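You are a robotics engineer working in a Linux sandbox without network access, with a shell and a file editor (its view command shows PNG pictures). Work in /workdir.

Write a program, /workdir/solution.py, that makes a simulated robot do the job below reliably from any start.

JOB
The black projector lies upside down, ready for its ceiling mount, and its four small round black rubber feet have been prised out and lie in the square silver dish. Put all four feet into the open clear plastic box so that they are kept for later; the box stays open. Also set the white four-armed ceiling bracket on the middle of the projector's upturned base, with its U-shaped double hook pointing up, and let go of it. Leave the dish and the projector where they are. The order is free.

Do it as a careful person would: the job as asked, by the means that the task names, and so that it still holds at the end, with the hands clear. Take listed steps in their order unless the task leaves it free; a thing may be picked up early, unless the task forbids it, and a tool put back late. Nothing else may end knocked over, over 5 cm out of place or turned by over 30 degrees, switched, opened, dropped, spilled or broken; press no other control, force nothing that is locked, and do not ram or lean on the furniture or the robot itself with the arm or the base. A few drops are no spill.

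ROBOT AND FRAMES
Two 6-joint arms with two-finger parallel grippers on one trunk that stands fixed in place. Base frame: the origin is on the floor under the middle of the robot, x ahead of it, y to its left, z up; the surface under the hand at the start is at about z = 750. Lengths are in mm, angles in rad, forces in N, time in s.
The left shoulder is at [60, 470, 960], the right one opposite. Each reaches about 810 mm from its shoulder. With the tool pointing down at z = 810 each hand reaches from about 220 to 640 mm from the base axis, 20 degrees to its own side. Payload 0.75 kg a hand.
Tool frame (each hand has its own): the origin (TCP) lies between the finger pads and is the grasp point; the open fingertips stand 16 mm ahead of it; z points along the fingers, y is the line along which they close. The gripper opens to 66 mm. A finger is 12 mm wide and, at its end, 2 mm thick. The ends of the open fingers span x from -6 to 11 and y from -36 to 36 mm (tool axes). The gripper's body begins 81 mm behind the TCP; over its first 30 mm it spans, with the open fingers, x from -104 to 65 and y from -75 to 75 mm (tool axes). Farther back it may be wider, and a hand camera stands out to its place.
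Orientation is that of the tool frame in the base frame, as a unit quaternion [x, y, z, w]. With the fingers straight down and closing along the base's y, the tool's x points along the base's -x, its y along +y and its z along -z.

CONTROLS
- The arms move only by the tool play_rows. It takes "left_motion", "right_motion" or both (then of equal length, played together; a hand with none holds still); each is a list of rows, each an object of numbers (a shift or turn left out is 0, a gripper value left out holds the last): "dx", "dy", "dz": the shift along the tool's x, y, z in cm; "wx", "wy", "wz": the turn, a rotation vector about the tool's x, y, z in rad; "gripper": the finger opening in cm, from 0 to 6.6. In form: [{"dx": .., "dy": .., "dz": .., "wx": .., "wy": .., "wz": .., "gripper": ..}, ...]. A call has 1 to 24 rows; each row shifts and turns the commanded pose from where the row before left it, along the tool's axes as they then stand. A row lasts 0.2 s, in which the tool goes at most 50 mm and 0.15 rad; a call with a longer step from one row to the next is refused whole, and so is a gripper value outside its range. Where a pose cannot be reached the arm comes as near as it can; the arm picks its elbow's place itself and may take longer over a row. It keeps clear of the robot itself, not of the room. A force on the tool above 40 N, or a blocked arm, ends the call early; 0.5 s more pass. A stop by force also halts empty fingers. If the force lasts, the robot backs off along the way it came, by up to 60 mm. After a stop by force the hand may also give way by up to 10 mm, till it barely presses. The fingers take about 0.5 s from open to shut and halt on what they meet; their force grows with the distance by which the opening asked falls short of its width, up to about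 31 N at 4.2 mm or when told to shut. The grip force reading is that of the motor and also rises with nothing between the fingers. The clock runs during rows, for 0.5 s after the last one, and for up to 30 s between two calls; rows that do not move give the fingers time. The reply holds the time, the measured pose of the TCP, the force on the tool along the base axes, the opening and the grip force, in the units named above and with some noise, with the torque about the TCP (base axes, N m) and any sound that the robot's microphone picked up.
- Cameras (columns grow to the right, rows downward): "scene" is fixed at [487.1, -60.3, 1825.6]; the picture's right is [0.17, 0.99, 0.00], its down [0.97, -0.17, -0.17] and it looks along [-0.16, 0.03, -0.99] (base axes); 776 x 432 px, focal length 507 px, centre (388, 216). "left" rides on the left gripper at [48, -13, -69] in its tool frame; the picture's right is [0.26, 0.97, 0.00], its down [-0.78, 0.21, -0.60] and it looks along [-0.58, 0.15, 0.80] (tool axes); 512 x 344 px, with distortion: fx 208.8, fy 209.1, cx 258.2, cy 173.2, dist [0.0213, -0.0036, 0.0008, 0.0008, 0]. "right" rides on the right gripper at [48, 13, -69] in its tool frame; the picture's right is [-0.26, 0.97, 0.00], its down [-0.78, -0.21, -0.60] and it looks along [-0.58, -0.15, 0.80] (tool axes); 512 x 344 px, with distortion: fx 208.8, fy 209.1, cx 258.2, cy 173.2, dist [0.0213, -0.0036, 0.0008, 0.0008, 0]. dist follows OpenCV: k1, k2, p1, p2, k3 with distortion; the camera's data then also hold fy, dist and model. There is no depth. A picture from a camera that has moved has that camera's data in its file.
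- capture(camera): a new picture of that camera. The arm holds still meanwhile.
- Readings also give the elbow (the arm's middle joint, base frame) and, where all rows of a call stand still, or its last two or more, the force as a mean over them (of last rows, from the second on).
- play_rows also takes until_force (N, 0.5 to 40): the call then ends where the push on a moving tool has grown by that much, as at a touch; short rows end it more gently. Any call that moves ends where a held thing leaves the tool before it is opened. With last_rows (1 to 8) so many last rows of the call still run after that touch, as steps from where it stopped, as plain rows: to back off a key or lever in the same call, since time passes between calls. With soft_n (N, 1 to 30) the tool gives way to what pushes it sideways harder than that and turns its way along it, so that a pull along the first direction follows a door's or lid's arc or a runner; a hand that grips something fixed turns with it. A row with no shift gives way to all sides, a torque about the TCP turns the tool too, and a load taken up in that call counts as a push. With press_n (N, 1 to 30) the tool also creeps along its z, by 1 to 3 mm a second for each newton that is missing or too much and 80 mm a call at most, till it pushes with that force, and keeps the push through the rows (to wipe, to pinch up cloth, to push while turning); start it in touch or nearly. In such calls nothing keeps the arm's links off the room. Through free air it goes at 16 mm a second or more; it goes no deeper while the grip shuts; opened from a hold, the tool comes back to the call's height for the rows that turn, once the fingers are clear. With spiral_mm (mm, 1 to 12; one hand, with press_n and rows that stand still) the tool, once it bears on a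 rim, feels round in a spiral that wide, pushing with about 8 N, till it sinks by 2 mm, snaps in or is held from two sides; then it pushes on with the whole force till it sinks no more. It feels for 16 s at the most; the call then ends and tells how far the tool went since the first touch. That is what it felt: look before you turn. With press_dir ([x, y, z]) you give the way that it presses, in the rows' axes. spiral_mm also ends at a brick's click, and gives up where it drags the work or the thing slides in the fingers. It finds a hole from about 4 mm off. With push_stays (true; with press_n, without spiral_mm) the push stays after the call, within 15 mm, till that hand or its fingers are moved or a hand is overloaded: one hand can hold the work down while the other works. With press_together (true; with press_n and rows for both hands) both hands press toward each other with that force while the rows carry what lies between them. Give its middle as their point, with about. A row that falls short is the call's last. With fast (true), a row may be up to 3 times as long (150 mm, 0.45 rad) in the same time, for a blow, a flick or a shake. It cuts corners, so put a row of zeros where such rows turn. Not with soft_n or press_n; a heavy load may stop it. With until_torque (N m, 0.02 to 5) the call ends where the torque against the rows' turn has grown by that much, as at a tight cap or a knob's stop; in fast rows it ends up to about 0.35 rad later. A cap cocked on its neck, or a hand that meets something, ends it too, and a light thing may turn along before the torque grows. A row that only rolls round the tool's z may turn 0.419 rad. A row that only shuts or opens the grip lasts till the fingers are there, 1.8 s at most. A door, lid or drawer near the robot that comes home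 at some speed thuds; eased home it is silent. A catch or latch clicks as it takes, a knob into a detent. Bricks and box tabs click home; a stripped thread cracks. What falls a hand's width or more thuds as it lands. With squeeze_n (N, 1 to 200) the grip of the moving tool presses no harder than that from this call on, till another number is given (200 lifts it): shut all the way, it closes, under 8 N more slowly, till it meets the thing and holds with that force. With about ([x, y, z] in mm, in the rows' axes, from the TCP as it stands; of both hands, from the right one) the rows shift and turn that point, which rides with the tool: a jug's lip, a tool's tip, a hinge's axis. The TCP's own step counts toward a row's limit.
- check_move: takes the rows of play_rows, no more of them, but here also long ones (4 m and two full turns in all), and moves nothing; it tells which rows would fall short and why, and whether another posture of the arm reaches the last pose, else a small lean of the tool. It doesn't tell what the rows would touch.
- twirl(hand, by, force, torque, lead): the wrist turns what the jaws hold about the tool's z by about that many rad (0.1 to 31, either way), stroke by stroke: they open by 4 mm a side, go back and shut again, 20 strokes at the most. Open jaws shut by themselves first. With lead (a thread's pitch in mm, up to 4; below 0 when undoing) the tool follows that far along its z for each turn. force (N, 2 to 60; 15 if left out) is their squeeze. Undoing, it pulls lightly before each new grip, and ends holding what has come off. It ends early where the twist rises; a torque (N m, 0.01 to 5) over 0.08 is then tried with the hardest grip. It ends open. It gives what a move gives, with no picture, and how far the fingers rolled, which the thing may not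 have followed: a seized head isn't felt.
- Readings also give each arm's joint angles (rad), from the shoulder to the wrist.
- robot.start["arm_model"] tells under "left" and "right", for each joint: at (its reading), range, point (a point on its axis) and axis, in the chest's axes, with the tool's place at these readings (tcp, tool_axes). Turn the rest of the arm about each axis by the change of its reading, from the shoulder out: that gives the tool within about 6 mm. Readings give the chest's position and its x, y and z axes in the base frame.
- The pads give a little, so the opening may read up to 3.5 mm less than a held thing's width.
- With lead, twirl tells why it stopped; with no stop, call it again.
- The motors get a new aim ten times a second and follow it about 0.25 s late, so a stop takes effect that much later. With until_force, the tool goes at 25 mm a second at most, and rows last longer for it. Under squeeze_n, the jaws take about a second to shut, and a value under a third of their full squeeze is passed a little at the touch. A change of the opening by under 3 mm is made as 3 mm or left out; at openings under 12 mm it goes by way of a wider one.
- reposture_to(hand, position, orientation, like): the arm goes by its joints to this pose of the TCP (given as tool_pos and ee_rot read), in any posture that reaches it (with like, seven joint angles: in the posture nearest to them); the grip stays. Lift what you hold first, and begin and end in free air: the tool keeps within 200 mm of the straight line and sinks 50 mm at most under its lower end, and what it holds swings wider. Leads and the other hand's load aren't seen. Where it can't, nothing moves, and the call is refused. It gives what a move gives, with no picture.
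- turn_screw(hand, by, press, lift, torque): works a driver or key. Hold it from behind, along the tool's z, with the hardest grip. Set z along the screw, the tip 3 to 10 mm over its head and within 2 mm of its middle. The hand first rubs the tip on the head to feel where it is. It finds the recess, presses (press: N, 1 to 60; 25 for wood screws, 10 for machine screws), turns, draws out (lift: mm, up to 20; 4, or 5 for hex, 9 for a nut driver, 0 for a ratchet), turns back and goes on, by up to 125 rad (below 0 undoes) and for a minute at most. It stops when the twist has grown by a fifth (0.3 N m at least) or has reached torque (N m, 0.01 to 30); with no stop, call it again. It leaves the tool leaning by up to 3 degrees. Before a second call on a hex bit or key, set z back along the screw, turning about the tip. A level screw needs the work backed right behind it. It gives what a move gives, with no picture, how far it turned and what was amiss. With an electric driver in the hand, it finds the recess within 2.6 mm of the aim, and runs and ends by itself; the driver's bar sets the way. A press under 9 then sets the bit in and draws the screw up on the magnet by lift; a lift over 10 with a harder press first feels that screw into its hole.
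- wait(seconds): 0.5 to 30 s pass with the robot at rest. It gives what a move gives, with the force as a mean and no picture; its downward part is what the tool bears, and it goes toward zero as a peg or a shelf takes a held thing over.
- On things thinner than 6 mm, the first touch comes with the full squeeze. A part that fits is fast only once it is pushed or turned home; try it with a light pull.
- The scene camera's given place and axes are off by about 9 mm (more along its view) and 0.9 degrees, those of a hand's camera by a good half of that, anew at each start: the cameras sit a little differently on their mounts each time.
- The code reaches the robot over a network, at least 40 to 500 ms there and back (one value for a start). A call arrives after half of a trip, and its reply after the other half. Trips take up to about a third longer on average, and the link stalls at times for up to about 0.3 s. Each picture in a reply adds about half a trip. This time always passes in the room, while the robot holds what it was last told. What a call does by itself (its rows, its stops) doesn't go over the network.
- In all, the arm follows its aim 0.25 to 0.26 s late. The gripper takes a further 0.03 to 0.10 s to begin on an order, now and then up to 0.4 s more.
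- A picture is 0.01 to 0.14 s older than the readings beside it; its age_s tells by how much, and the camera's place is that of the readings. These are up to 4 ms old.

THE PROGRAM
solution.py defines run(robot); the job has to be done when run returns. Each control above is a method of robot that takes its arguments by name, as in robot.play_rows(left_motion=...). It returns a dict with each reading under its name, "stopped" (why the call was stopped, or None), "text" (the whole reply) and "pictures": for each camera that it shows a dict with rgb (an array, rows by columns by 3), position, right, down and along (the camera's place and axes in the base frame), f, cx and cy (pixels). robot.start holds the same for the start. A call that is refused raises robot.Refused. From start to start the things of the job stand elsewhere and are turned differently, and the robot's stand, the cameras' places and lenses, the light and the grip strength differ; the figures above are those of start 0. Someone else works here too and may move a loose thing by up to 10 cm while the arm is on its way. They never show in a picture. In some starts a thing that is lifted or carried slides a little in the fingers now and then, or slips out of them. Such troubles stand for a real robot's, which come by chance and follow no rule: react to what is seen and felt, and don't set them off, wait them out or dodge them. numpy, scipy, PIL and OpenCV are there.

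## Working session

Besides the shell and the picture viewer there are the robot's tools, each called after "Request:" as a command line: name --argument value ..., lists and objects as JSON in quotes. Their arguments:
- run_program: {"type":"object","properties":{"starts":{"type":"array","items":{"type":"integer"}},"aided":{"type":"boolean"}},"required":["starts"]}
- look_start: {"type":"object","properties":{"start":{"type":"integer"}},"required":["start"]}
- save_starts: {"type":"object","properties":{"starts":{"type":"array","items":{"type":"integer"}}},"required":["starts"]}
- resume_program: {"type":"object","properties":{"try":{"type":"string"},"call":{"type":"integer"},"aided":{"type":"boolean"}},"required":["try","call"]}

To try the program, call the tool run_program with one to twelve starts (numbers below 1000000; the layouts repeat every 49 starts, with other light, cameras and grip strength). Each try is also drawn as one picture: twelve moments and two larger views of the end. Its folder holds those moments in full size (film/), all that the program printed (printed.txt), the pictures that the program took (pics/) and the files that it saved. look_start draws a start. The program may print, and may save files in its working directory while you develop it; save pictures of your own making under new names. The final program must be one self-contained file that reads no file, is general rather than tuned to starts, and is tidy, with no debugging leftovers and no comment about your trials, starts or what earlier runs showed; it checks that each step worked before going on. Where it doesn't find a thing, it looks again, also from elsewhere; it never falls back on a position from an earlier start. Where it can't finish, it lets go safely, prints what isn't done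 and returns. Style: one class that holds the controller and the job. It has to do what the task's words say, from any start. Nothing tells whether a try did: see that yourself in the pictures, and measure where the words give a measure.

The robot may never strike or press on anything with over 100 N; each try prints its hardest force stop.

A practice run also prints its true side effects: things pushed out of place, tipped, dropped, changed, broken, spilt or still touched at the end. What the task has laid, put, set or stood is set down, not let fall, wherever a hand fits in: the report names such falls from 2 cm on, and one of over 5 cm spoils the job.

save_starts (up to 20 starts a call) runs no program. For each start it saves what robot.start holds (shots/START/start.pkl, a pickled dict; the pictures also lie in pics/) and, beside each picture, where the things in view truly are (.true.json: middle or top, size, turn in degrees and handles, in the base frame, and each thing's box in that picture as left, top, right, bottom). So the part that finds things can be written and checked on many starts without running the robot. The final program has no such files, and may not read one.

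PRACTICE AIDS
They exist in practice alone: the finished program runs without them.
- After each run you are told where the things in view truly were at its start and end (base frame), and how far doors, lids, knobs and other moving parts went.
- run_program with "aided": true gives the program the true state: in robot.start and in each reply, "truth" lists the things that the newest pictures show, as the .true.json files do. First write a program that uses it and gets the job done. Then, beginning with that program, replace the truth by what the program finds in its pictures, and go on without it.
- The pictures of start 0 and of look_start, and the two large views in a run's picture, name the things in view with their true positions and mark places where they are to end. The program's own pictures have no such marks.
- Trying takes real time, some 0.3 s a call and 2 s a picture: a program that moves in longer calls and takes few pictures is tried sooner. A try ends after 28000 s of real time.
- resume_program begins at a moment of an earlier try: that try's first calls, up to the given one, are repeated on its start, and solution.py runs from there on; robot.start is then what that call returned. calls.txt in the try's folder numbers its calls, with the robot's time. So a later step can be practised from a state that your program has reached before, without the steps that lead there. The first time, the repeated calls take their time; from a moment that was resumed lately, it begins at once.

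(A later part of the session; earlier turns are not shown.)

```bash
cd /workdir && sed -n 1,420p src.py
```

```text
"""Puts four rubber feet into the clear box and sets the ceiling bracket on the upturned projector.

Lengths are in mm, poses are 4 x 4 matrices in the base frame, yaws and leans are in degrees.
"""
from contextlib import suppress
from types import SimpleNamespace

import cv2
import numpy as np
from scipy.ndimage import map_coordinates
from scipy.spatial import cKDTree
from scipy.spatial.transform import Rotation

TABLE = 750.0
MIDDLE = np.array([450, 0, TABLE])
FEET = 4

# The arms. Joints: waist, shoulder, elbow, forearm roll, wrist bend, wrist roll.
SIDES = {"right": -1, "left": 1}
UPPER_ARM, FOREARM, HAND, CRANK = 305.8, 300.0, 199.7, 0.196
LIMITS = np.array([[-2.0, -1.6, 0.42, -2.6, 0.1, -2.95], [2.0, 2.0, 2.75, 2.6, 2.17, 2.95]])
# How far a command has to lead a joint that turns backward or forward, and what each mm of reach adds to that,
# without and with the bracket in the hand.
LAG = np.array([[-2, 0, -8, -3, -6, -2], [2, 4, 3, 3, 5, 4]]) / 1e3
LAG_PER_REACH = np.array([[[0, -86, -10, 0, 0, 0], [0, -15, -9, 0, 0, 0]],
                          [[0, -118, -14, 0, 0, 0], [0, -28, -13, 0, 0, 0]]]) / 1e6
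STRENGTH = 1115.0  # the greatest lever at which a shoulder lifts the bracket
TRUNK_FRONT, TRUNK_TOP = 165.0, 920.0
WIDE, NARROW, SNUG = 66.0, 22.0, 12.5
TIP = np.array([4.45, 0, 16.3])

# The things, each in a frame under its middle.
FLOORS = {"dish": 4.0, "box": 3.0}
BOX_SPOTS = ((24, -6), (-24, 6), (7, 8), (-7, -8))
ARM_ROOTS = np.array([[41.6, 40.0], [44.5, -39.6], [-41.6, -39.4], [-44.8, 40.0]])
ARM_HOLES = np.array([[113.0, 61.4], [129.8, -62.0], [-124.5, -65.4], [-130.0, 62.0]])
HOOK_GRIP, HOOK_YAW, HOOK_WIDTH = (0, 0, 52), 113.8, 38.0
SEAT = (1, 11, 112)
STICKERS = ((5, 83, 13, 13, 6.5), (92.5, 102, 13, 13, 6.5), (3, 50.5, 45, 13, 3), (-7, -73.5, 22, 15, 7.5))
# Rounded blocks: x, y, length, width, corner radius, height.
BLOCKS = {"dish": ((0, 0, 90, 90, 13, 12),),
          "box": ((0, 0, 162, 90, 24, 61),),
          "bracket": ((0, 0, 142, 142, 71, 28), (0, 0, 50, 50, 25, 80)),
          "projector": ((4, 2, 308, 280, 30, 98), (2, 14, 270, 210, 20, 116), (82, -108, 96, 116, 8, 120))}
TALL = ("box", "bracket", "projector")


def frame(position=(0, 0, 0), turn=(0, 0, 0)):
    """Poses from positions and rotation vectors."""
    position, turn = np.broadcast_arrays(np.asarray(position, float), np.asarray(turn, float))
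    pose = np.tile(np.eye(4), position.shape[:-1] + (1, 1))
    pose[..., :3, :3] = Rotation.from_rotvec(turn.reshape(-1, 3).copy()).as_matrix().reshape(turn.shape + (3,))
    pose[..., :3, 3] = position
    return pose


def level(position, yaw):
    return frame(position, np.multiply.outer(np.radians(yaw), [0, 0, 1]))


def raised(pose, height):
    return frame((0, 0, height)) @ pose


def change(start, end):
    """Shift and rotation vector from one pose to another, in the axes of the first."""
    step = np.linalg.inv(start) @ end
    return np.r_[step[:3, 3], Rotation.from_matrix(step[:3, :3]).as_rotvec()]


def apply(pose, points):
    moved = np.asarray(points, float) @ np.swapaxes(pose[..., :3, :3], -1, -2)
    return moved + (pose[:3, 3] if pose.ndim == 2 else pose[..., None, :3, 3])


def yaw_of(pose):
    return np.degrees(np.arctan2(pose[1, 0] - pose[0, 1], pose[0, 0] + pose[1, 1]))


def wrap(angle, period=360):
    return (angle + period / 2) % period - period / 2


def unit(vectors):
    return vectors / (np.linalg.norm(vectors, axis=-1, keepdims=True) + 1e-9)


def combinations(*choices):
    return [axis.ravel() for axis in np.meshgrid(*choices, indexing="ij")]


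DOWN = frame(turn=(0, np.pi, 0))
SPOKES = level((0, 0, 0), np.arange(0, 360, 15))[:, :3, 0]


class ProjectorJob:
    """The arm controller, the picture reading and the job itself."""

    def __init__(self, robot):
        self.robot = robot
        self.reading = robot.start
        self.models = self.build_models()
        self.arms = [self.build_arm(name) for name in SIDES]
        self.things = {}
        self.scene = None
        self.feet_in_box = 0
        self.feet_seen = []
        self.tried_spots = []
        self.seated = False
        # A Kalman filter holds the joints' offsets, the scene camera's error and the things' places.
        self.errors = np.zeros((3, 6))
        joints = np.radians([1.3, 1.0, 1.3, 3.5, 2.2, 3.5])
        self.doubt = np.diag(np.r_[joints, joints, 7, 7, 14, np.radians([0.7] * 3), np.zeros(3 * len(BLOCKS))] ** 2)

    # ------------------------------------------------------------------ kinematics

    def build_arm(self, name):
        shoulder = np.add(self.reading["arm_model"][name]["point"][1], self.reading["chest position"])
        arm = SimpleNamespace(name=name, index=list(SIDES).index(name), side=SIDES[name], shoulder=shoulder,
                              command=None, parked=False, extra_lag=np.zeros((2, 2, 6)), caution=6.0,
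                              mount_share=0.0, taken_at=None)
        picture = self.reading["pictures"][name]
        arm.given_mount = arm.mount = np.linalg.inv(self.forward(arm, self.joints(arm))) @ self.given_pose(picture)
        arm.brightest = np.float32(picture["rgb"]).max(-1)
        return arm

    def joints(self, arm):
        angles = np.delete(self.reading[arm.name + "_joint angles"], 2)
        return angles * [-arm.side, 1, 1, -arm.side, 1, -arm.side] + [0, CRANK, -CRANK, 0, 0, 0]

    def tool(self, arm):
        """Where the hand truly is, as far as the pictures have shown."""
        return self.forward(arm, self.joints(arm) + self.errors[arm.index])

    def opening(self, arm):
        return self.reading[arm.name + "_grip_width"]

    @staticmethod
    def forward(arm, joints):
        pose = frame(arm.shoulder)
        for angle, axis, length in zip(joints.T, (2, 1, 1, 2, 1, 2), (0, UPPER_ARM, FOREARM, 0, HAND, 0)):
            pose = pose @ frame(turn=np.multiply.outer(angle, np.eye(3)[axis])) @ frame((0, 0, length))
        return pose

    @staticmethod
    def inverse(arm, poses, bent=False):
        """Joint angles with the elbow up; a pose that is too far is drawn in, the more so for a well bent elbow."""
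        x, y, z = (poses[..., :3, 3] - HAND * poses[..., :3, 2] - arm.shoulder).T
        stretch = (x * x + y * y + z * z - UPPER_ARM ** 2 - FOREARM ** 2) / (2 * UPPER_ARM * FOREARM)
        waist, elbow = np.arctan2(y, x), np.arccos(np.clip(stretch, -1, 0.76 if bent else 0.9))
        shoulder = np.arctan2(np.hypot(x, y), z) - np.arctan2(np.sin(elbow), UPPER_ARM / FOREARM + np.cos(elbow))
        undo = frame(turn=np.multiply.outer(shoulder + elbow, [0, -1, 0])) @ level((0, 0, 0), -np.degrees(waist))
        wrist = undo @ poses
        return np.stack([waist, shoulder, elbow, np.arctan2(wrist[..., 1, 2], wrist[..., 0, 2]),
                         np.arccos(np.clip(wrist[..., 2, 2], -1, 1)),
                         np.arctan2(wrist[..., 2, 1], -wrist[..., 2, 0])], -1)

    def strain(self, arm, poses):
        """0 for a pose that the arm takes with ease, more near its limits, infinite beyond them."""
        waist, _, elbow, forearm, bend, roll = self.inverse(arm, poses).T
        x, _, z = apply(poses, self.hand_points(NARROW)).T
        room = np.array([(elbow - 0.46) / 0.3, (2.65 - elbow) / 0.2, (bend - 0.25) / 0.3, (2.1 - bend) / 0.2,
                         (2.4 - abs(forearm)) / 0.8, (2.8 - abs(roll)) / 0.8, (1.8 - abs(waist)) / 0.2,
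                         np.maximum(x - TRUNK_FRONT, z - TRUNK_TOP).min(0) / 25])
        return self.shortfall(room).sum(0)

    @staticmethod
    def shortfall(room):
        return np.where(room < 0, np.inf, np.clip(1 - room, 0, 1) ** 2)

    @staticmethod
    def hand_pose(point, yaw, lean=0.0, toward=None, grip=TIP):
        """The pose that brings the tool's point `grip` to `point`, fingers down but leaning toward a heading."""
        heading = np.radians(yaw if toward is None else toward)
        axis = np.stack([np.sin(heading), -np.cos(heading), 0 * heading], -1)
        leaning = frame(point, axis * np.radians(lean)[..., None])
        return leaning @ level((0, 0, 0), yaw) @ DOWN @ frame(-np.asarray(grip))

    @staticmethod
    def heading(arm, point):
        return np.degrees(np.arctan2(point[1] - arm.shoulder[1], point[0] - arm.shoulder[0]))

    @staticmethod
    def reach(arm, poses):
        return np.linalg.norm(poses[..., :2, 3] - arm.shoulder[:2], axis=-1)

    def lever(self, arm, poses):
        """A measure of the torque on the shoulder with the bracket in the hand."""
        elbow = UPPER_ARM * np.sin(self.inverse(arm, poses)[..., 1])
        return 0.17 * elbow + 0.78 * self.reach(arm, poses @ frame((0, 0, -HAND))) + self.reach(arm, poses)

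    def lifting_strain(self, arm, poses):
        """A stretched arm is too weak for the bracket, and the friction in its joints reads as a great force."""
        weakness = self.shortfall((STRENGTH - self.lever(arm, poses)) / 120)
        lifted = frame(np.outer(TABLE + 177 - poses[:, 2, 3], [0, 0, 1])) @ poses
        stretch = self.shortfall((self.inverse(arm, lifted)[:, 2] - 0.66) / 0.36)
        return arm.caution * (weakness + stretch / 3)

    def path(self, arm, start, end, count=40):
        """Poses between two; the hand keeps its lean while the wrist, or a load's middle, goes round the shoulder."""
        ends, pivot = [], np.array([0, 0, -0.4 * HAND if self.holds_bracket(arm) else -HAND])
        for pose in (start, end):
            point, yaw = apply(pose, pivot), yaw_of(pose @ DOWN)
            heading = self.heading(arm, point)
            ends.append([heading, np.hypot(*(point - arm.shoulder)[:2]), point[2] - arm.shoulder[2],
                         wrap(yaw - heading), *change(level(point, yaw), pose @ DOWN)[3:]])
        steps = np.linspace(*ends, count)
        return (level(arm.shoulder, steps[:, 0]) @ level(steps[:, [1, 1, 2]] * [1, 0, 1], steps[:, 3])
                @ frame(turn=steps[:, 4:]) @ DOWN @ frame(-pivot))

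    # ------------------------------------------------------------------ motion

    def sync(self, arm, joints):
        """Commands the arm to joint angles near its own, so that the pose on which the rows build is known."""
        arm.command = np.clip(joints, *LIMITS)
        pose = self.forward(arm, arm.command)
        with suppress(self.robot.Refused):
            self.reading = self.robot.reposture_to(
                hand=arm.name, position=pose[:3, 3].tolist(), like=list(self.reading[arm.name + "_joint angles"]),
                orientation=Rotation.from_matrix(pose[:3, :3]).as_quat().tolist())
            if not self.reading["stopped"]:
                return
        arm.command = self.joints(arm)

    def play(self, arm, rows):
        """Plays rows; raises InterruptedError if they are cut short."""
        arm.parked = False
        for first in range(0, len(rows), 24):
            try:
                self.reading = self.robot.play_rows(**{arm.name + "_motion": rows[first:first + 24]})
                trouble = self.reading["stopped"] or next((key for key in self.reading if "out of reach" in key), None)
            except self.robot.Refused as refusal:
                trouble = repr(refusal)
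            if trouble:
                arm.command = None
                raise InterruptedError(trouble)

    def rows_along(self, arm, commands, speed):
        """Rows that lead evenly through a series of joint commands; a heavily loaded shoulder turns slowly."""
        poses = self.forward(arm, commands)
        steps = np.array([change(a, b) for a, b in zip(poses, poses[1:])])
        shares = np.maximum(np.linalg.norm(steps[:, :3], axis=1), 330 * np.linalg.norm(steps[:, 3:], axis=1)) / speed
        if self.holds_bracket(arm):
            shoulder_speed = np.interp(self.lever(arm, poses[1:]), (880, 1000), (0.06, 0.012))
            shares = np.maximum(shares, np.abs(np.diff(commands[:, 1])) / shoulder_speed)
        along = np.r_[0, np.cumsum(shares + 1e-6)]
        stops = np.linspace(0, along[-1], int(along[-1]) + 2)
        poses = self.forward(arm, np.stack([np.interp(stops, along, joint) for joint in commands.T], 1))
        return [dict(zip(("dx", "dy", "dz", "wx", "wy", "wz"), (change(a, b) / [10, 10, 10, 1, 1, 1]).tolist()))
                for a, b in zip(poses, poses[1:])]

    def move(self, arm, *goals, speed=36.0, opening=None, free=True):
        """Moves through the goals. Each joint is led by the lag of its friction, which is refined in free air."""
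        if arm.command is None:
            self.sync(arm, self.joints(arm))
        poses = np.vstack([self.path(arm, a, b) for a, b in zip((self.tool(arm),) + goals, goals)])
        loaded = int(self.holds_bracket(arm))
        angles = np.clip(np.unwrap(self.inverse(arm, poses, loaded), axis=0) - self.errors[arm.index], *LIMITS)
        forward, commands = np.full(6, 0.5), [arm.command]
        for before, after, reach in zip(angles, angles[1:], self.reach(arm, poses)):
            lag = LAG + LAG_PER_REACH[loaded] * reach + arm.extra_lag[loaded]
            forward = np.clip(forward + (after - before) / 0.003, 0, 1)
            commands.append(after + lag[0] * (1 - forward) + lag[1] * forward)
        arm.command = angles[-1] + lag.mean(0)
        rows = self.rows_along(arm, np.array(commands), speed) + [{"dx": 0.0}] * 2
        rows += self.rows_along(arm, np.array([commands[-1], arm.command]), 36.0)
        if opening is not None:
            rows[0]["gripper"] = opening / 10
        self.play(arm, rows)
        if free:
            self.refine_lag(arm, angles[-1] - self.joints(arm), forward, loaded)

    @staticmethod
    def refine_lag(arm, short, forward, loaded):
        """Learns from how far the joints fell short. More than friction explains means that the command is lost."""
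        extra = arm.extra_lag[loaded]
        if not loaded and np.abs(short + extra).max() > 0.04:
            arm.command, arm.extra_lag = None, np.zeros_like(arm.extra_lag)
        else:
            gain = 0.15 + 0.35 * np.array([1 - forward, forward])
            arm.extra_lag[loaded] = np.clip(extra + gain * np.clip(short, -0.02, 0.02), -0.04, 0.04)

    def settle(self, arm, goal, within):
        """Repeats a short move till the hand is at the goal; raises InterruptedError if it does not get near."""
        for _ in range(5):
            if self.miss(arm, goal) < within:
                return
            self.move(arm, goal, speed=15.0)
        if self.miss(arm, goal) > 3 * within:
            raise InterruptedError("the hand does not get to its place")

    def miss(self, arm, goal):
        reachable = self.forward(arm, self.inverse(arm, goal, self.holds_bracket(arm)))
        step = change(reachable @ frame(TIP), self.tool(arm) @ frame(TIP))
        return np.linalg.norm(np.r_[goal[:3, :3] @ step[:3] * [1, 1, 0.4], 50 * step[3:]])

    def travel(self, arm, goal, opening=None):
        """Goes to the goal over whatever stands between."""
        self.move(arm, *self.overpass(arm, goal, self.hand_points(WIDE), BLOCKS), goal, opening=opening)

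    def lift(self, arm, height):
        self.move(arm, raised(self.tool(arm), height), speed=20.0)

    def height_over(self, arm, goal):
        return self.tool(arm)[2, 3] - goal[2, 3]

    def lower(self, arm, goal):
        """Goes down to the goal in stages; raises InterruptedError if something is in the way."""
        height = self.height_over(arm, goal)
        for above in np.linspace(height, 0, 2 + int(abs(height) / 25))[1:]:
            self.move(arm, raised(goal, above), speed=10.0, free=False)
            if self.height_over(arm, goal) > above + 8 or self.miss(arm, raised(goal, above)) > 9:
                raise InterruptedError("something is in the way below the hand")

    def touch_down(self, arm, goal, start, give, steps=2):
        """Takes at least `steps` steps down from `start` above the goal, till the shoulder is held back by `give` rad.

        Gives the goal at the least height that the hand reached.
        """
        give *= self.reach(arm, goal)
        lowest = self.height_over(arm, goal)
        for step, above in enumerate(np.arange(start, -8 - give, -0.5 * give), 1):
            if lowest > above:
                self.move(arm, raised(goal, above), speed=10.0, free=False)
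                lowest = min(lowest, self.height_over(arm, goal))
            if step >= steps and above < lowest - give:
                break
        return raised(goal, lowest)

    def grip(self, arm, opening):
        self.play(arm, [{"gripper": opening / 10}, {"dx": 0.0}])
        return self.opening(arm)

    def park(self, arm):
        if not arm.parked:
            rest = self.hand_pose(arm.shoulder + [200, 140 * arm.side, 90], 20 * arm.side)
            start = self.tool(arm)
            self.move(arm, raised(start, max(0, TABLE + 190 - start[2, 3])), rest)
            arm.parked = True

    def holds_foot(self, arm):
        return arm.taken_at is not None and 1.5 < self.opening(arm) < 13

    def holds_bracket(self, arm):
        return arm.taken_at is not None and 28 < self.opening(arm) < 50

    def carried(self, arm, name="bracket"):
        """The pose in the tool frame of a thing that has come along since the grip."""
        return np.linalg.inv(arm.taken_at) @ self.things[name]

    def let_go(self, arm):
        arm.taken_at = None
        self.grip(arm, WIDE if self.opening(arm) > NARROW + 3 else NARROW - 4)
        self.lift(arm, 75)

    def free_hand(self, arm):
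        """Puts what the hand holds back where it was taken, or else straight down, lets go and draws the hand up."""
        with suppress(InterruptedError):
            if arm.taken_at is not None and np.linalg.norm((self.tool(arm) - arm.taken_at)[:2, 3]) > 25:
                if self.holds_bracket(arm):
                    self.carry_over(arm, arm.taken_at)
                elif self.holds_foot(arm):
                    self.travel(arm, raised(arm.taken_at, 25))
            if self.holds_foot(arm):
                self.lower(arm, raised(arm.taken_at, 2))
        for _ in range(3):
            with suppress(InterruptedError):
                if self.holds_bracket(arm):
                    height = (self.tool(arm) @ self.carried(arm))[2, 3] - TABLE
                    self.touch_down(arm, raised(self.tool(arm), -height), height - 5, 0.016)
                self.let_go(arm)
                return

    def attempt(self, step, *args):
        """Does a step and gives its result; where a motion is cut short, frees the hands and gives None."""
        try:
            return step(*args)
        except InterruptedError as trouble:
            print(f"{step.__name__} was cut short: {trouble}")
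            for arm in self.arms:
                if not arm.parked:
                    self.free_hand(arm)
            return None

    # ------------------------------------------------------------------ room to move

    def outside(self, name, points, block=0):
        """How far the points lie outside a block of a thing, seen from above."""
        if name not in self.things:
            return np.full(np.shape(points)[:-1], np.inf)
        x, y, length, width, radius, _ = BLOCKS[name][block]
        local = apply(np.linalg.inv(self.things[name]), points)[..., :2]
        over = np.abs(local - [x, y]) - [length / 2 - radius, width / 2 - radius]
        return np.linalg.norm(np.maximum(over, 0), axis=-1) + np.minimum(over.max(-1), 0) - radius

    def blocks(self, names):
        """The name, number and top of each block of the named things."""
        return [(name, k, self.things[name][2, 3] + block[5])
                for name in names if name in self.things for k, block in enumerate(BLOCKS[name])]

    def within(self, name, point):
        return self.outside(name, point) < 0

    def gap(self, points, names):
        """The distance of the points from the named things."""
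        gaps = [np.maximum(self.outside(name, points, k), points[..., 2] - top) for name, k, top in self.blocks(names)]
        return np.min(gaps + [np.full(points.shape[:-1], np.inf)], 0)

    def overpass(self, arm, goal, points, names):
        """The hand's pose and its goal, both raised so that points that ride with it pass over the named things."""
        poses = self.path(arm, self.tool(arm), goal)
        swept = apply(poses, points)
        tops = [np.where(self.outside(name, swept, k) < 30, top, TABLE) for name, k, top in self.blocks(names)]
        height = (np.max(tops, 0, initial=TABLE + 25) + 30 + poses[:, 2:3, 3] - swept[..., 2]).max()
        return [raised(pose, max(0, height - pose[2, 3])) for pose in (poses[0], goal)]

    @staticmethod
    def hand_points(opening):
        """Points round the gripper, its camera and its fingers; the last one lies between the fingertips."""
        rings = [((-20, 20), opening / 2 + 28, -40), ((-8, 14), opening / 2 + 11, -5), ((65,), 35, -56),
```

Request:
run_program --starts '[1000,1001,1002,1003,1004,1005,1006,1007,1008,1009,1010,1011]'

```text
start 1000: the program ran to its end; ended at 362 s after 169 calls; force stops 0; side effects: none; picture: runs/052_start1000/film.png
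truly, at the start (base frame, mm): rubber foot middle [312.0, -32.0, 756.0], turned -90.0 degrees; food box middle [365.0, -328.0, 780.0], turned -69.0 degrees; rubber foot middle [312.0, -68.0, 756.0], turned -90.0 degrees; rubber foot middle [348.0, -32.0, 756.0], turned -90.0 degrees; rubber foot middle [348.0, -68.0, 756.0], turned -90.0 degrees; ceiling bracket middle [560.0, -150.0, 775.0], turned -90.0 degrees; projector middle [421.0, 249.0, 810.0], turned -32.0 degrees; screw dish middle [330.0, -50.0, 756.0], turned -90.0 degrees; tilt foot middle [383.0, 159.0, 857.0], turned -32.0 degrees; lens cap middle [407.0, 74.0, 822.0], turned -32.0 degrees; focus ring middle [412.0, 82.0, 822.0], turned to 20.0 degrees (shut 0.0, open 120.0); first bracket arm middle [481.0, -135.0, 767.0], slid to 0.0 (shut -46.0, open 24.0); first arm pivot middle [502.0, -147.0, 774.0], turned to 0.0 degrees (shut -60.0, open 40.0); bracket yoke middle [560.0, -150.0, 792.0], turned to 0.0 degrees (shut 0.0, open 360.0); fourth arm pivot middle [563.0, -211.0, 774.0], turned to -0.0 degrees (shut -60.0, open 40.0); fourth bracket arm middle [576.0, -233.0, 767.0], slid to 0.0 (shut -48.0, open 22.0)
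truly, at the end (base frame, mm): food box middle [365.0, -328.0, 780.0], turned -69.0 degrees; rubber foot middle [365.0, -359.0, 757.0], turned -174.0 degrees; ceiling bracket middle [426.0, 260.0, 889.0], turned -77.0 degrees; projector middle [421.0, 249.0, 810.0], turned -32.0 degrees; screw dish middle [324.0, -47.0, 756.0], turned -90.0 degrees; lid middle [380.0, -600.0, 763.0], turned -90.0 degrees; second bracket arm middle [392.0, 337.0, 878.0], slid to 0.0 (shut -48.0, open 22.0); dust filter middle [317.0, 349.0, 817.0], turned -32.0 degrees; second arm pivot middle [409.0, 318.0, 885.0], turned to 0.4 degrees (shut -60.0, open 40.0); first bracket arm middle [345.0, 257.0, 884.0], slid to -0.0 (shut -46.0, open 24.0); first arm pivot middle [368.0, 250.0, 890.0], turned to -0.3 degrees (shut -60.0, open 40.0); bracket yoke middle [426.0, 262.0, 906.0], turned to 1.7 degrees (shut 0.0, open 360.0); third arm pivot middle [483.0, 270.0, 885.0], turned to 0.0 degrees (shut -60.0, open 40.0)
truly, parts that move: focus ring turns from 0 (shut) to 120 (open) degrees: 20 at the start, 20 to 20 on the way, 20 at the end; first bracket arm slides from -46 (shut) to 24 (open) mm: 0 at the start, 0 to 0 on the way, -0 at the end; first arm pivot turns from -60 (shut) to 40 (open) degrees: 0 at the start, -0.3 to 1.4 on the way, -0.3 at the end; bracket yoke turns from 0 (shut) to 360 (open) degrees: 0 at the start, -0.2 to 1.7 on the way, 1.7 at the end; fourth arm pivot turns from -60 (shut) to 40 (open) degrees: -0 at the start, -0.3 to -0 on the way, -0.2 at the end; fourth bracket arm slides from -48 (shut) to 22 (open) mm: 0 at the start, 0 to 0 on the way, -0 at the end; second bracket arm slides from -48 (shut) to 22 (open) mm: -0 at the start, -0 to -0 on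 the way, 0 at the end; second arm pivot turns from -60 (shut) to 40 (open) degrees: 0 at the start, 0 to 0.4 on the way, 0.4 at the end

start 1001: the program ran to its end; ended at 310 s after 158 calls; force stops 0; side effects: none; picture: runs/052_start1001/film.png
truly, at the start (base frame, mm): rubber foot middle [312.0, 18.0, 756.0], turned -90.0 degrees; food box middle [398.0, -246.0, 780.0], turned -4.0 degrees; rubber foot middle [312.0, -18.0, 756.0], turned -90.0 degrees; rubber foot middle [348.0, 18.0, 756.0], turned -90.0 degrees; rubber foot middle [348.0, -18.0, 756.0], turned -90.0 degrees; ceiling bracket middle [560.0, -100.0, 775.0], turned -90.0 degrees; projector middle [376.0, 256.0, 810.0], turned -101.0 degrees; screw dish middle [330.0, 0.0, 756.0], turned -90.0 degrees; tilt foot middle [279.0, 259.0, 857.0], turned -101.0 degrees; focus ring middle [218.0, 204.0, 822.0], turned to 20.0 degrees (shut 0.0, open 120.0); lens cap middle [208.0, 206.0, 822.0], turned -101.0 degrees; first bracket arm middle [481.0, -85.0, 767.0], slid to 0.0 (shut -46.0, open 24.0); first arm pivot middle [502.0, -97.0, 774.0], turned to 0.0 degrees (shut -60.0, open 40.0); dust filter middle [433.0, 390.0, 817.0], turned -101.0 degrees; bracket yoke middle [560.0, -99.0, 792.0], turned to 0.0 degrees (shut 0.0, open 360.0); second bracket arm middle [544.0, -17.0, 767.0], slid to -0.0 (shut -48.0, open 22.0)
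truly, at the end (base frame, mm): food box middle [398.0, -246.0, 780.0], turned -4.0 degrees; ceiling bracket middle [392.0, 256.0, 893.0], turned 36.0 degrees; projector middle [377.0, 256.0, 810.0], turned -101.0 degrees; screw dish middle [329.0, -2.0, 756.0], turned -91.0 degrees; lid middle [380.0, -550.0, 763.0], turned -90.0 degrees; third bracket arm middle [360.0, 317.0, 886.0], slid to 0.1 (shut -34.0, open 36.0); third arm pivot middle [361.0, 305.0, 892.0], turned to 0.3 degrees (shut -60.0, open 40.0); dust filter middle [433.0, 390.0, 817.0], turned -101.0 degrees; fourth bracket arm middle [450.0, 317.0, 885.0], slid to -0.0 (shut -48.0, open 22.0); fourth arm pivot middle [440.0, 294.0, 892.0], turned to 0.2 degrees (shut -60.0, open 40.0); tilt foot middle [279.0, 259.0, 857.0], turned -101.0 degrees; bracket yoke middle [392.0, 256.0, 910.0], turned to -0.6 degrees (shut 0.0, open 360.0); second arm pivot middle [345.0, 219.0, 892.0], turned to 0.6 degrees (shut -60.0, open 40.0)
truly, parts that move: focus ring turns from 0 (shut) to 120 (open) degrees: 20 at the start, 20 to 20 on the way, 20 at the end; first bracket arm slides from -46 (shut) to 24 (open) mm: 0 at the start, -0.1 to 0 on the way, -0.1 at the end; first arm pivot turns from -60 (shut) to 40 (open) degrees: 0 at the start, -1.3 to 0 on the way, -1.3 at the end; bracket yoke turns from 0 (shut) to 360 (open) degrees: 0 at the start, -0.6 to 0.1 on the way, -0.6 at the end; second bracket arm slides from -48 (shut) to 22 (open) mm: -0 at the start, -0 to -0 on the way, 0 at the end; second arm pivot turns from -60 (shut) to 40 (open) degrees: 0 at the start, -0.3 to 0.6 on the way, 0.6 at the end; fourth bracket arm slides from -48 (shut) to 22 (open) mm: 0 at the start, 0 to 0 on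 the way, -0 at the end; third bracket arm slides from -34 (shut) to 36 (open) mm: -0 at the start, -0.1 to 0.1 on the way, 0.1 at the end

start 1002: the program ran to its end; ended at 456 s after 205 calls; force stops 0; side effects: none; picture: runs/052_start1002/film.png
truly, at the start (base frame, mm): food box middle [282.0, -366.0, 780.0], turned -86.0 degrees; ceiling bracket middle [510.0, -200.0, 775.0], turned -90.0 degrees; projector middle [450.0, 243.0, 810.0], turned -91.0 degrees; screw dish middle [280.0, -100.0, 756.0], turned -90.0 degrees; focus ring middle [304.0, 162.0, 822.0], turned to 20.0 degrees (shut 0.0, open 120.0); lens cap middle [294.0, 162.0, 822.0], turned -91.0 degrees; tilt foot middle [354.0, 228.0, 857.0], turned -91.0 degrees; second bracket arm middle [494.0, -117.0, 767.0], slid to -0.0 (shut -48.0, open 22.0); second arm pivot middle [507.0, -140.0, 774.0], turned to 0.0 degrees (shut -60.0, open 40.0); first bracket arm middle [431.0, -185.0, 767.0], slid to 0.0 (shut -46.0, open 24.0); first arm pivot middle [452.0, -197.0, 774.0], turned to 0.0 degrees (shut -60.0, open 40.0); fourth arm pivot middle [513.0, -261.0, 774.0], turned to -0.0 degrees (shut -60.0, open 40.0); bracket yoke middle [510.0, -200.0, 792.0], turned to 0.0 degrees (shut 0.0, open 360.0); fourth bracket arm middle [526.0, -283.0, 767.0], slid to 0.0 (shut -48.0, open 22.0); dust filter middle [481.0, 384.0, 817.0], turned -91.0 degrees; third bracket arm middle [579.0, -209.0, 767.0], slid to -0.0 (shut -34.0, open 36.0)
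truly, at the end (base frame, mm): food box middle [282.0, -366.0, 780.0], turned -86.0 degrees; ceiling bracket middle [464.0, 241.0, 884.0], turned 46.0 degrees; projector middle [450.0, 243.0, 810.0], turned -91.0 degrees; screw dish middle [281.0, -98.0, 756.0], turned -90.0 degrees; lid middle [330.0, -650.0, 763.0], turned -90.0 degrees; dust filter middle [481.0, 384.0, 817.0], turned -91.0 degrees; third bracket arm middle [422.0, 296.0, 876.0], slid to 0.0 (shut -34.0, open 36.0); third arm pivot middle [425.0, 284.0, 883.0], turned to -3.0 degrees (shut -60.0, open 40.0); fourth bracket arm middle [510.0, 311.0, 876.0], slid to -0.0 (shut -48.0, open 22.0); video lead plug middle [570.0, -621.0, 755.0], turned 0.0 degrees; tilt foot middle [354.0, 228.0, 857.0], turned -91.0 degrees; fourth arm pivot middle [504.0, 286.0, 883.0], turned to 1.3 degrees (shut -60.0, open 40.0); bracket yoke middle [464.0, 241.0, 901.0], turned to 1.2 degrees (shut 0.0, open 360.0)
truly, parts that move: focus ring turns from 0 (shut) to 120 (open) degrees: 20 at the start, 20 to 20 on the way, 20 at the end; second bracket arm slides from -48 (shut) to 22 (open) mm: -0 at the start, -0.1 to -0 on the way, -0.1 at the end; second arm pivot turns from -60 (shut) to 40 (open) degrees: 0 at the start, -0.8 to 0.7 on the way, -0.5 at the end; first bracket arm slides from -46 (shut) to 24 (open) mm: 0 at the start, -0.2 to 0 on the way, -0.2 at the end; first arm pivot turns from -60 (shut) to 40 (open) degrees: 0 at the start, -1.3 to 1.6 on the way, -1.3 at the end; fourth arm pivot turns from -60 (shut) to 40 (open) degrees: -0 at the start, -0.3 to 1.3 on the way, 1.3 at the end; bracket yoke turns from 0 (shut) to 360 (open) degrees: 0 at the start, -0.3 to 1.2 on the way, 1.2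 at the end; fourth bracket arm slides from -48 (shut) to 22 (open) mm: 0 at the start, 0 to 0 on the way, -0 at the end

start 1003: the program ran to its end; ended at 341 s after 159 calls; force stops 0; side effects: none; picture: runs/052_start1003/film.png
truly, at the start (base frame, mm): rubber foot middle [312.0, -32.0, 756.0], turned -90.0 degrees; food box middle [317.0, -318.0, 780.0], turned -16.0 degrees; rubber foot middle [312.0, -68.0, 756.0], turned -90.0 degrees; rubber foot middle [348.0, -32.0, 756.0], turned -90.0 degrees; rubber foot middle [348.0, -68.0, 756.0], turned -90.0 degrees; ceiling bracket middle [560.0, -150.0, 775.0], turned -90.0 degrees; projector middle [417.0, 328.0, 810.0], turned -61.0 degrees; screw dish middle [330.0, -50.0, 756.0], turned -90.0 degrees; lens cap middle [320.0, 182.0, 822.0], turned -61.0 degrees; focus ring middle [329.0, 186.0, 822.0], turned to 20.0 degrees (shut 0.0, open 120.0); tilt foot middle [340.0, 268.0, 857.0], turned -61.0 degrees; second bracket arm middle [544.0, -67.0, 767.0], slid to -0.0 (shut -48.0, open 22.0); first bracket arm middle [481.0, -135.0, 767.0], slid to 0.0 (shut -46.0, open 24.0); second arm pivot middle [557.0, -90.0, 774.0], turned to 0.0 degrees (shut -60.0, open 40.0); first arm pivot middle [502.0, -147.0, 774.0], turned to 0.0 degrees (shut -60.0, open 40.0); bracket yoke middle [560.0, -150.0, 792.0], turned to 0.0 degrees (shut 0.0, open 360.0)
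truly, at the end (base frame, mm): food box middle [317.0, -318.0, 780.0], turned -16.0 degrees; ceiling bracket middle [429.0, 330.0, 889.0], turned -105.0 degrees; projector middle [417.0, 328.0, 810.0], turned -61.0 degrees; screw dish middle [333.0, -48.0, 756.0], turned -90.0 degrees; dust filter middle [374.0, 467.0, 817.0], turned -61.0 degrees; lid middle [380.0, -600.0, 763.0], turned -90.0 degrees; first bracket arm middle [357.0, 365.0, 884.0], slid to 0.0 (shut -46.0, open 24.0); second bracket arm middle [435.0, 413.0, 878.0], slid to 0.0 (shut -48.0, open 22.0); first arm pivot middle [374.0, 348.0, 890.0], turned to -1.3 degrees (shut -60.0, open 40.0); second arm pivot middle [442.0, 389.0, 885.0], turned to 0.4 degrees (shut -60.0, open 40.0); bracket yoke middle [431.0, 331.0, 906.0], turned to 0.6 degrees (shut 0.0, open 360.0); tilt foot middle [340.0, 268.0, 857.0], turned -61.0 degrees; fourth arm pivot middle [416.0, 271.0, 890.0], turned to -0.2 degrees (shut -60.0, open 40.0); third arm pivot middle [484.0, 311.0, 885.0], turned to -0.0 degrees (shut -60.0, open 40.0); third bracket arm middle [493.0, 303.0, 878.0], slid to -0.0 (shut -34.0, open 36.0); fourth bracket arm middle [422.0, 246.0, 884.0], slid to -0.0 (shut -48.0, open 22.0)
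truly, parts that move: focus ring turns from 0 (shut) to 120 (open) degrees: 20 at the start, 20 to 20 on the way, 20 at the end; second bracket arm slides from -48 (shut) to 22 (open) mm: -0 at the start, -0 to -0 on the way, 0 at the end; first bracket arm slides from -46 (shut) to 24 (open) mm: 0 at the start, 0 to 0 on the way, 0 at the end; second arm pivot turns from -60 (shut) to 40 (open) degrees: 0 at the start, -0.1 to 0.4 on the way, 0.4 at the end; first arm pivot turns from -60 (shut) to 40 (open) degrees: 0 at the start, -1.3 to 1.2 on the way, -1.3 at the end; bracket yoke turns from 0 (shut) to 360 (open) degrees: 0 at the start, -0.7 to 0.7 on the way, 0.6 at the end; fourth arm pivot turns from -60 (shut) to 40 (open) degrees: -0 at the start, -0.3 to -0 on the way, -0.2 at the end; fourth bracket arm slides from -48 (shut) to 22 (open) mm: 0 at the start, 0 to 0 on the way, -0 at the end

start 1004: the program ran to its end; ended at 294 s after 158 calls; force stops 0; side effects: none; picture: runs/052_start1004/film.png
truly, at the start (base frame, mm): rubber foot middle [362.0, -32.0, 756.0], turned -90.0 degrees; food box middle [382.0, -281.0, 780.0], turned -32.0 degrees; rubber foot middle [362.0, -68.0, 756.0], turned -90.0 degrees; rubber foot middle [398.0, -32.0, 756.0], turned -90.0 degrees; rubber foot middle [398.0, -68.0, 756.0], turned -90.0 degrees; ceiling bracket middle [610.0, -150.0, 775.0], turned -90.0 degrees; projector middle [517.0, 271.0, 810.0], turned -93.0 degrees; screw dish middle [380.0, -50.0, 756.0], turned -90.0 degrees; lens cap middle [357.0, 198.0, 822.0], turned -93.0 degrees; focus ring middle [367.0, 198.0, 822.0], turned to 20.0 degrees (shut 0.0, open 120.0); tilt foot middle [420.0, 261.0, 857.0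], turned -93.0 degrees; first bracket arm middle [531.0, -135.0, 767.0], slid to 0.0 (shut -46.0, open 24.0); bracket yoke middle [610.0, -149.0, 792.0], turned to 0.0 degrees (shut 0.0, open 360.0); fourth bracket arm middle [626.0, -233.0, 767.0], slid to 0.0 (shut -48.0, open 22.0); second bracket arm middle [594.0, -67.0, 767.0], slid to -0.0 (shut -48.0, open 22.0); third bracket arm middle [679.0, -159.0, 767.0], slid to -0.0 (shut -34.0, open 36.0)
truly, at the end (base frame, mm): food box middle [382.0, -281.0, 780.0], turned -32.0 degrees; rubber foot middle [399.0, -302.0, 757.0], turned -84.0 degrees; ceiling bracket middle [530.0, 270.0, 889.0], turned 42.0 degrees; projector middle [517.0, 271.0, 810.0], turned -93.0 degrees; screw dish middle [382.0, -50.0, 756.0], turned -90.0 degrees; lid middle [430.0, -600.0, 763.0], turned -90.0 degrees; third bracket arm middle [490.0, 326.0, 884.0], slid to -0.0 (shut -34.0, open 36.0); third arm pivot middle [494.0, 315.0, 890.0], turned to 0.6 degrees (shut -60.0, open 40.0); dust filter middle [554.0, 411.0, 817.0], turned -93.0 degrees; tilt foot middle [420.0, 261.0, 857.0], turned -93.0 degrees
truly, parts that move: focus ring turns from 0 (shut) to 120 (open) degrees: 20 at the start, 20 to 20 on the way, 20 at the end; first bracket arm slides from -46 (shut) to 24 (open) mm: 0 at the start, 0 to 0 on the way, 0 at the end; bracket yoke turns from 0 (shut) to 360 (open) degrees: 0 at the start, -1.3 to 0 on the way, -0.7 at the end; fourth bracket arm slides from -48 (shut) to 22 (open) mm: 0 at the start, 0 to 0 on the way, -0 at the end; second bracket arm slides from -48 (shut) to 22 (open) mm: -0 at the start, -0 to -0 on the way, 0 at the end; third bracket arm slides from -34 (shut) to 36 (open) mm: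 -0 at the start, -0.1 to -0 on the way, -0 at the end; first arm pivot turns from -60 (shut) to 40 (open) degrees: 0 at the start, -0.6 to 1.1 on the way, 0.3 at the end; second arm pivot turns from -60 (shut) to 40 (open) degrees: 0 at the start, -0.2 to 0.9 on the way, 0.9 at the end

start 1005: the program ran to its end; ended at 365 s after 157 calls; force stops 0; side effects: none; picture: runs/052_start1005/film.png
truly, at the start (base frame, mm): rubber foot middle [312.0, -32.0, 756.0], turned -90.0 degrees; food box middle [335.0, -207.0, 780.0], turned 84.0 degrees; rubber foot middle [312.0, -68.0, 756.0], turned -90.0 degrees; rubber foot middle [348.0, -32.0, 756.0], turned -90.0 degrees; rubber foot middle [348.0, -68.0, 756.0], turned -90.0 degrees; ceiling bracket middle [560.0, -150.0, 775.0], turned -90.0 degrees; projector middle [365.0, 468.0, 810.0], turned 1.0 degrees; screw dish middle [330.0, -50.0, 756.0], turned -90.0 degrees; lens cap middle [450.0, 314.0, 822.0], turned 1.0 degrees; focus ring middle [450.0, 324.0, 822.0], turned to 20.0 degrees (shut 0.0, open 120.0); tilt foot middle [383.0, 372.0, 857.0], turned 1.0 degrees; second bracket arm middle [544.0, -67.0, 767.0], slid to -0.0 (shut -48.0, open 22.0); first bracket arm middle [481.0, -135.0, 767.0], slid to 0.0 (shut -46.0, open 24.0); second arm pivot middle [557.0, -89.0, 774.0], turned to 0.0 degrees (shut -60.0, open 40.0); first arm pivot middle [502.0, -147.0, 774.0], turned to 0.0 degrees (shut -60.0, open 40.0); bracket yoke middle [560.0, -149.0, 792.0], turned to 0.0 degrees (shut 0.0, open 360.0)
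truly, at the end (base frame, mm): rubber foot middle [324.0, -230.0, 757.0], turned -143.0 degrees; food box middle [335.0, -207.0, 780.0], turned 84.0 degrees; rubber foot middle [338.0, -214.0, 757.0], turned -154.0 degrees; ceiling bracket middle [367.0, 477.0, 889.0], turned -44.0 degrees; projector middle [365.0, 468.0, 810.0], turned 1.0 degrees; screw dish middle [330.0, -51.0, 756.0], turned -89.0 degrees; second bracket arm middle [297.0, 522.0, 878.0], slid to 0.1 (shut -48.0, open 22.0); second arm pivot middle [322.0, 517.0, 885.0], turned to 0.9 degrees (shut -60.0, open 40.0); bracket yoke middle [367.0, 479.0, 906.0], turned to 1.7 degrees (shut 0.0, open 360.0); third arm pivot middle [410.0, 516.0, 885.0], turned to -0.1 degrees (shut -60.0, open 40.0); first arm pivot middle [324.0, 438.0, 890.0], turned to -0.2 degrees (shut -60.0, open 40.0); first bracket arm middle [301.0, 430.0, 884.0], slid to -0.0 (shut -46.0, open 24.0); third bracket arm middle [421.0, 519.0, 879.0], slid to -0.0 (shut -34.0, open 36.0); dust filter middle [222.0, 494.0, 817.0], turned 1.0 degrees; fourth arm pivot middle [413.0, 437.0, 891.0], turned to -0.0 degrees (shut -60.0, open 40.0); fourth bracket arm middle [437.0, 430.0, 885.0], slid to -0.3 (shut -48.0, open 22.0)
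truly, parts that move: focus ring turns from 0 (shut) to 120 (open) degrees: 20 at the start, 20 to 20 on the way, 20 at the end; second bracket arm slides from -48 (shut) to 22 (open) mm: -0 at the start, -0 to 0.1 on the way, 0.1 at the end; first bracket arm slides from -46 (shut) to 24 (open) mm: 0 at the start, 0 to 0 on the way, -0 at the end; second arm pivot turns from -60 (shut) to 40 (open) degrees: 0 at the start, -0.1 to 0.9 on the way, 0.9 at the end; first arm pivot turns from -60 (shut) to 40 (open) degrees: 0 at the start, -0.2 to 1.5 on the way, -0.2 at the end; bracket yoke turns from 0 (shut) to 360 (open) degrees: 0 at the start, 0 to 1.8 on the way, 1.7 at the end; fourth arm pivot turns from -60 (shut) to 40 (open) degrees: -0 at the start, -0.1 to -0 on the way, -0 at the end; fourth bracket arm slides from -48 (shut) to 22 (open) mm: 0 at the start, -0.3 to 0 on the way, -0.3 at the end

start 1006: the program ran to its end; ended at 325 s after 161 calls; force stops 0; side effects: none; picture: runs/052_start1006/film.png
truly, at the start (base frame, mm): rubber foot middle [312.0, 18.0, 756.0], turned -90.0 degrees; food box middle [388.0, -229.0, 780.0], turned 118.0 degrees; rubber foot middle [312.0, -18.0, 756.0], turned -90.0 degrees; rubber foot middle [348.0, 18.0, 756.0], turned -90.0 degrees; rubber foot middle [348.0, -18.0, 756.0], turned -90.0 degrees; ceiling bracket middle [560.0, -100.0, 775.0], turned -90.0 degrees; projector middle [362.0, 425.0, 810.0], turned 2.0 degrees; screw dish middle [330.0, 0.0, 756.0], turned -90.0 degrees; tilt foot middle [382.0, 330.0, 857.0], turned 2.0 degrees; first bracket arm middle [481.0, -85.0, 767.0], slid to 0.0 (shut -46.0, open 24.0); first arm pivot middle [502.0, -97.0, 774.0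], turned to 0.0 degrees (shut -60.0, open 40.0); lens cap middle [450.0, 273.0, 822.0], turned 2.0 degrees; focus ring middle [450.0, 283.0, 822.0], turned to 20.0 degrees (shut 0.0, open 120.0); bracket yoke middle [560.0, -100.0, 792.0], turned to 0.0 degrees (shut 0.0, open 360.0); fourth arm pivot middle [563.0, -161.0, 774.0], turned to -0.0 degrees (shut -60.0, open 40.0); second arm pivot middle [557.0, -40.0, 774.0], turned to 0.0 degrees (shut -60.0, open 40.0)
truly, at the end (base frame, mm): food box middle [388.0, -229.0, 780.0], turned 118.0 degrees; rubber foot middle [379.0, -207.0, 757.0], turned -120.0 degrees; ceiling bracket middle [366.0, 433.0, 889.0], turned 137.0 degrees; projector middle [362.0, 425.0, 810.0], turned 2.0 degrees; screw dish middle [329.0, -1.0, 756.0], turned -90.0 degrees; fourth bracket arm middle [295.0, 477.0, 878.0], slid to 0.0 (shut -48.0, open 22.0); fourth arm pivot middle [320.0, 472.0, 885.0], turned to 0.3 degrees (shut -60.0, open 40.0); bracket yoke middle [367.0, 434.0, 906.0], turned to 3.2 degrees (shut 0.0, open 360.0); first arm pivot middle [408.0, 473.0, 885.0], turned to -1.0 degrees (shut -60.0, open 40.0); first bracket arm middle [431.0, 480.0, 878.0], slid to -0.0 (shut -46.0, open 24.0); third arm pivot middle [325.0, 393.0, 891.0], turned to -1.8 degrees (shut -60.0, open 40.0); third bracket arm middle [313.0, 389.0, 884.0], slid to -0.0 (shut -34.0, open 36.0); dust filter middle [219.0, 448.0, 817.0], turned 2.0 degrees; second arm pivot middle [413.0, 394.0, 891.0], turned to 1.1 degrees (shut -60.0, open 40.0); lid middle [380.0, -550.0, 763.0], turned -90.0 degrees; second bracket arm middle [438.0, 389.0, 885.0], slid to -0.1 (shut -48.0, open 22.0)
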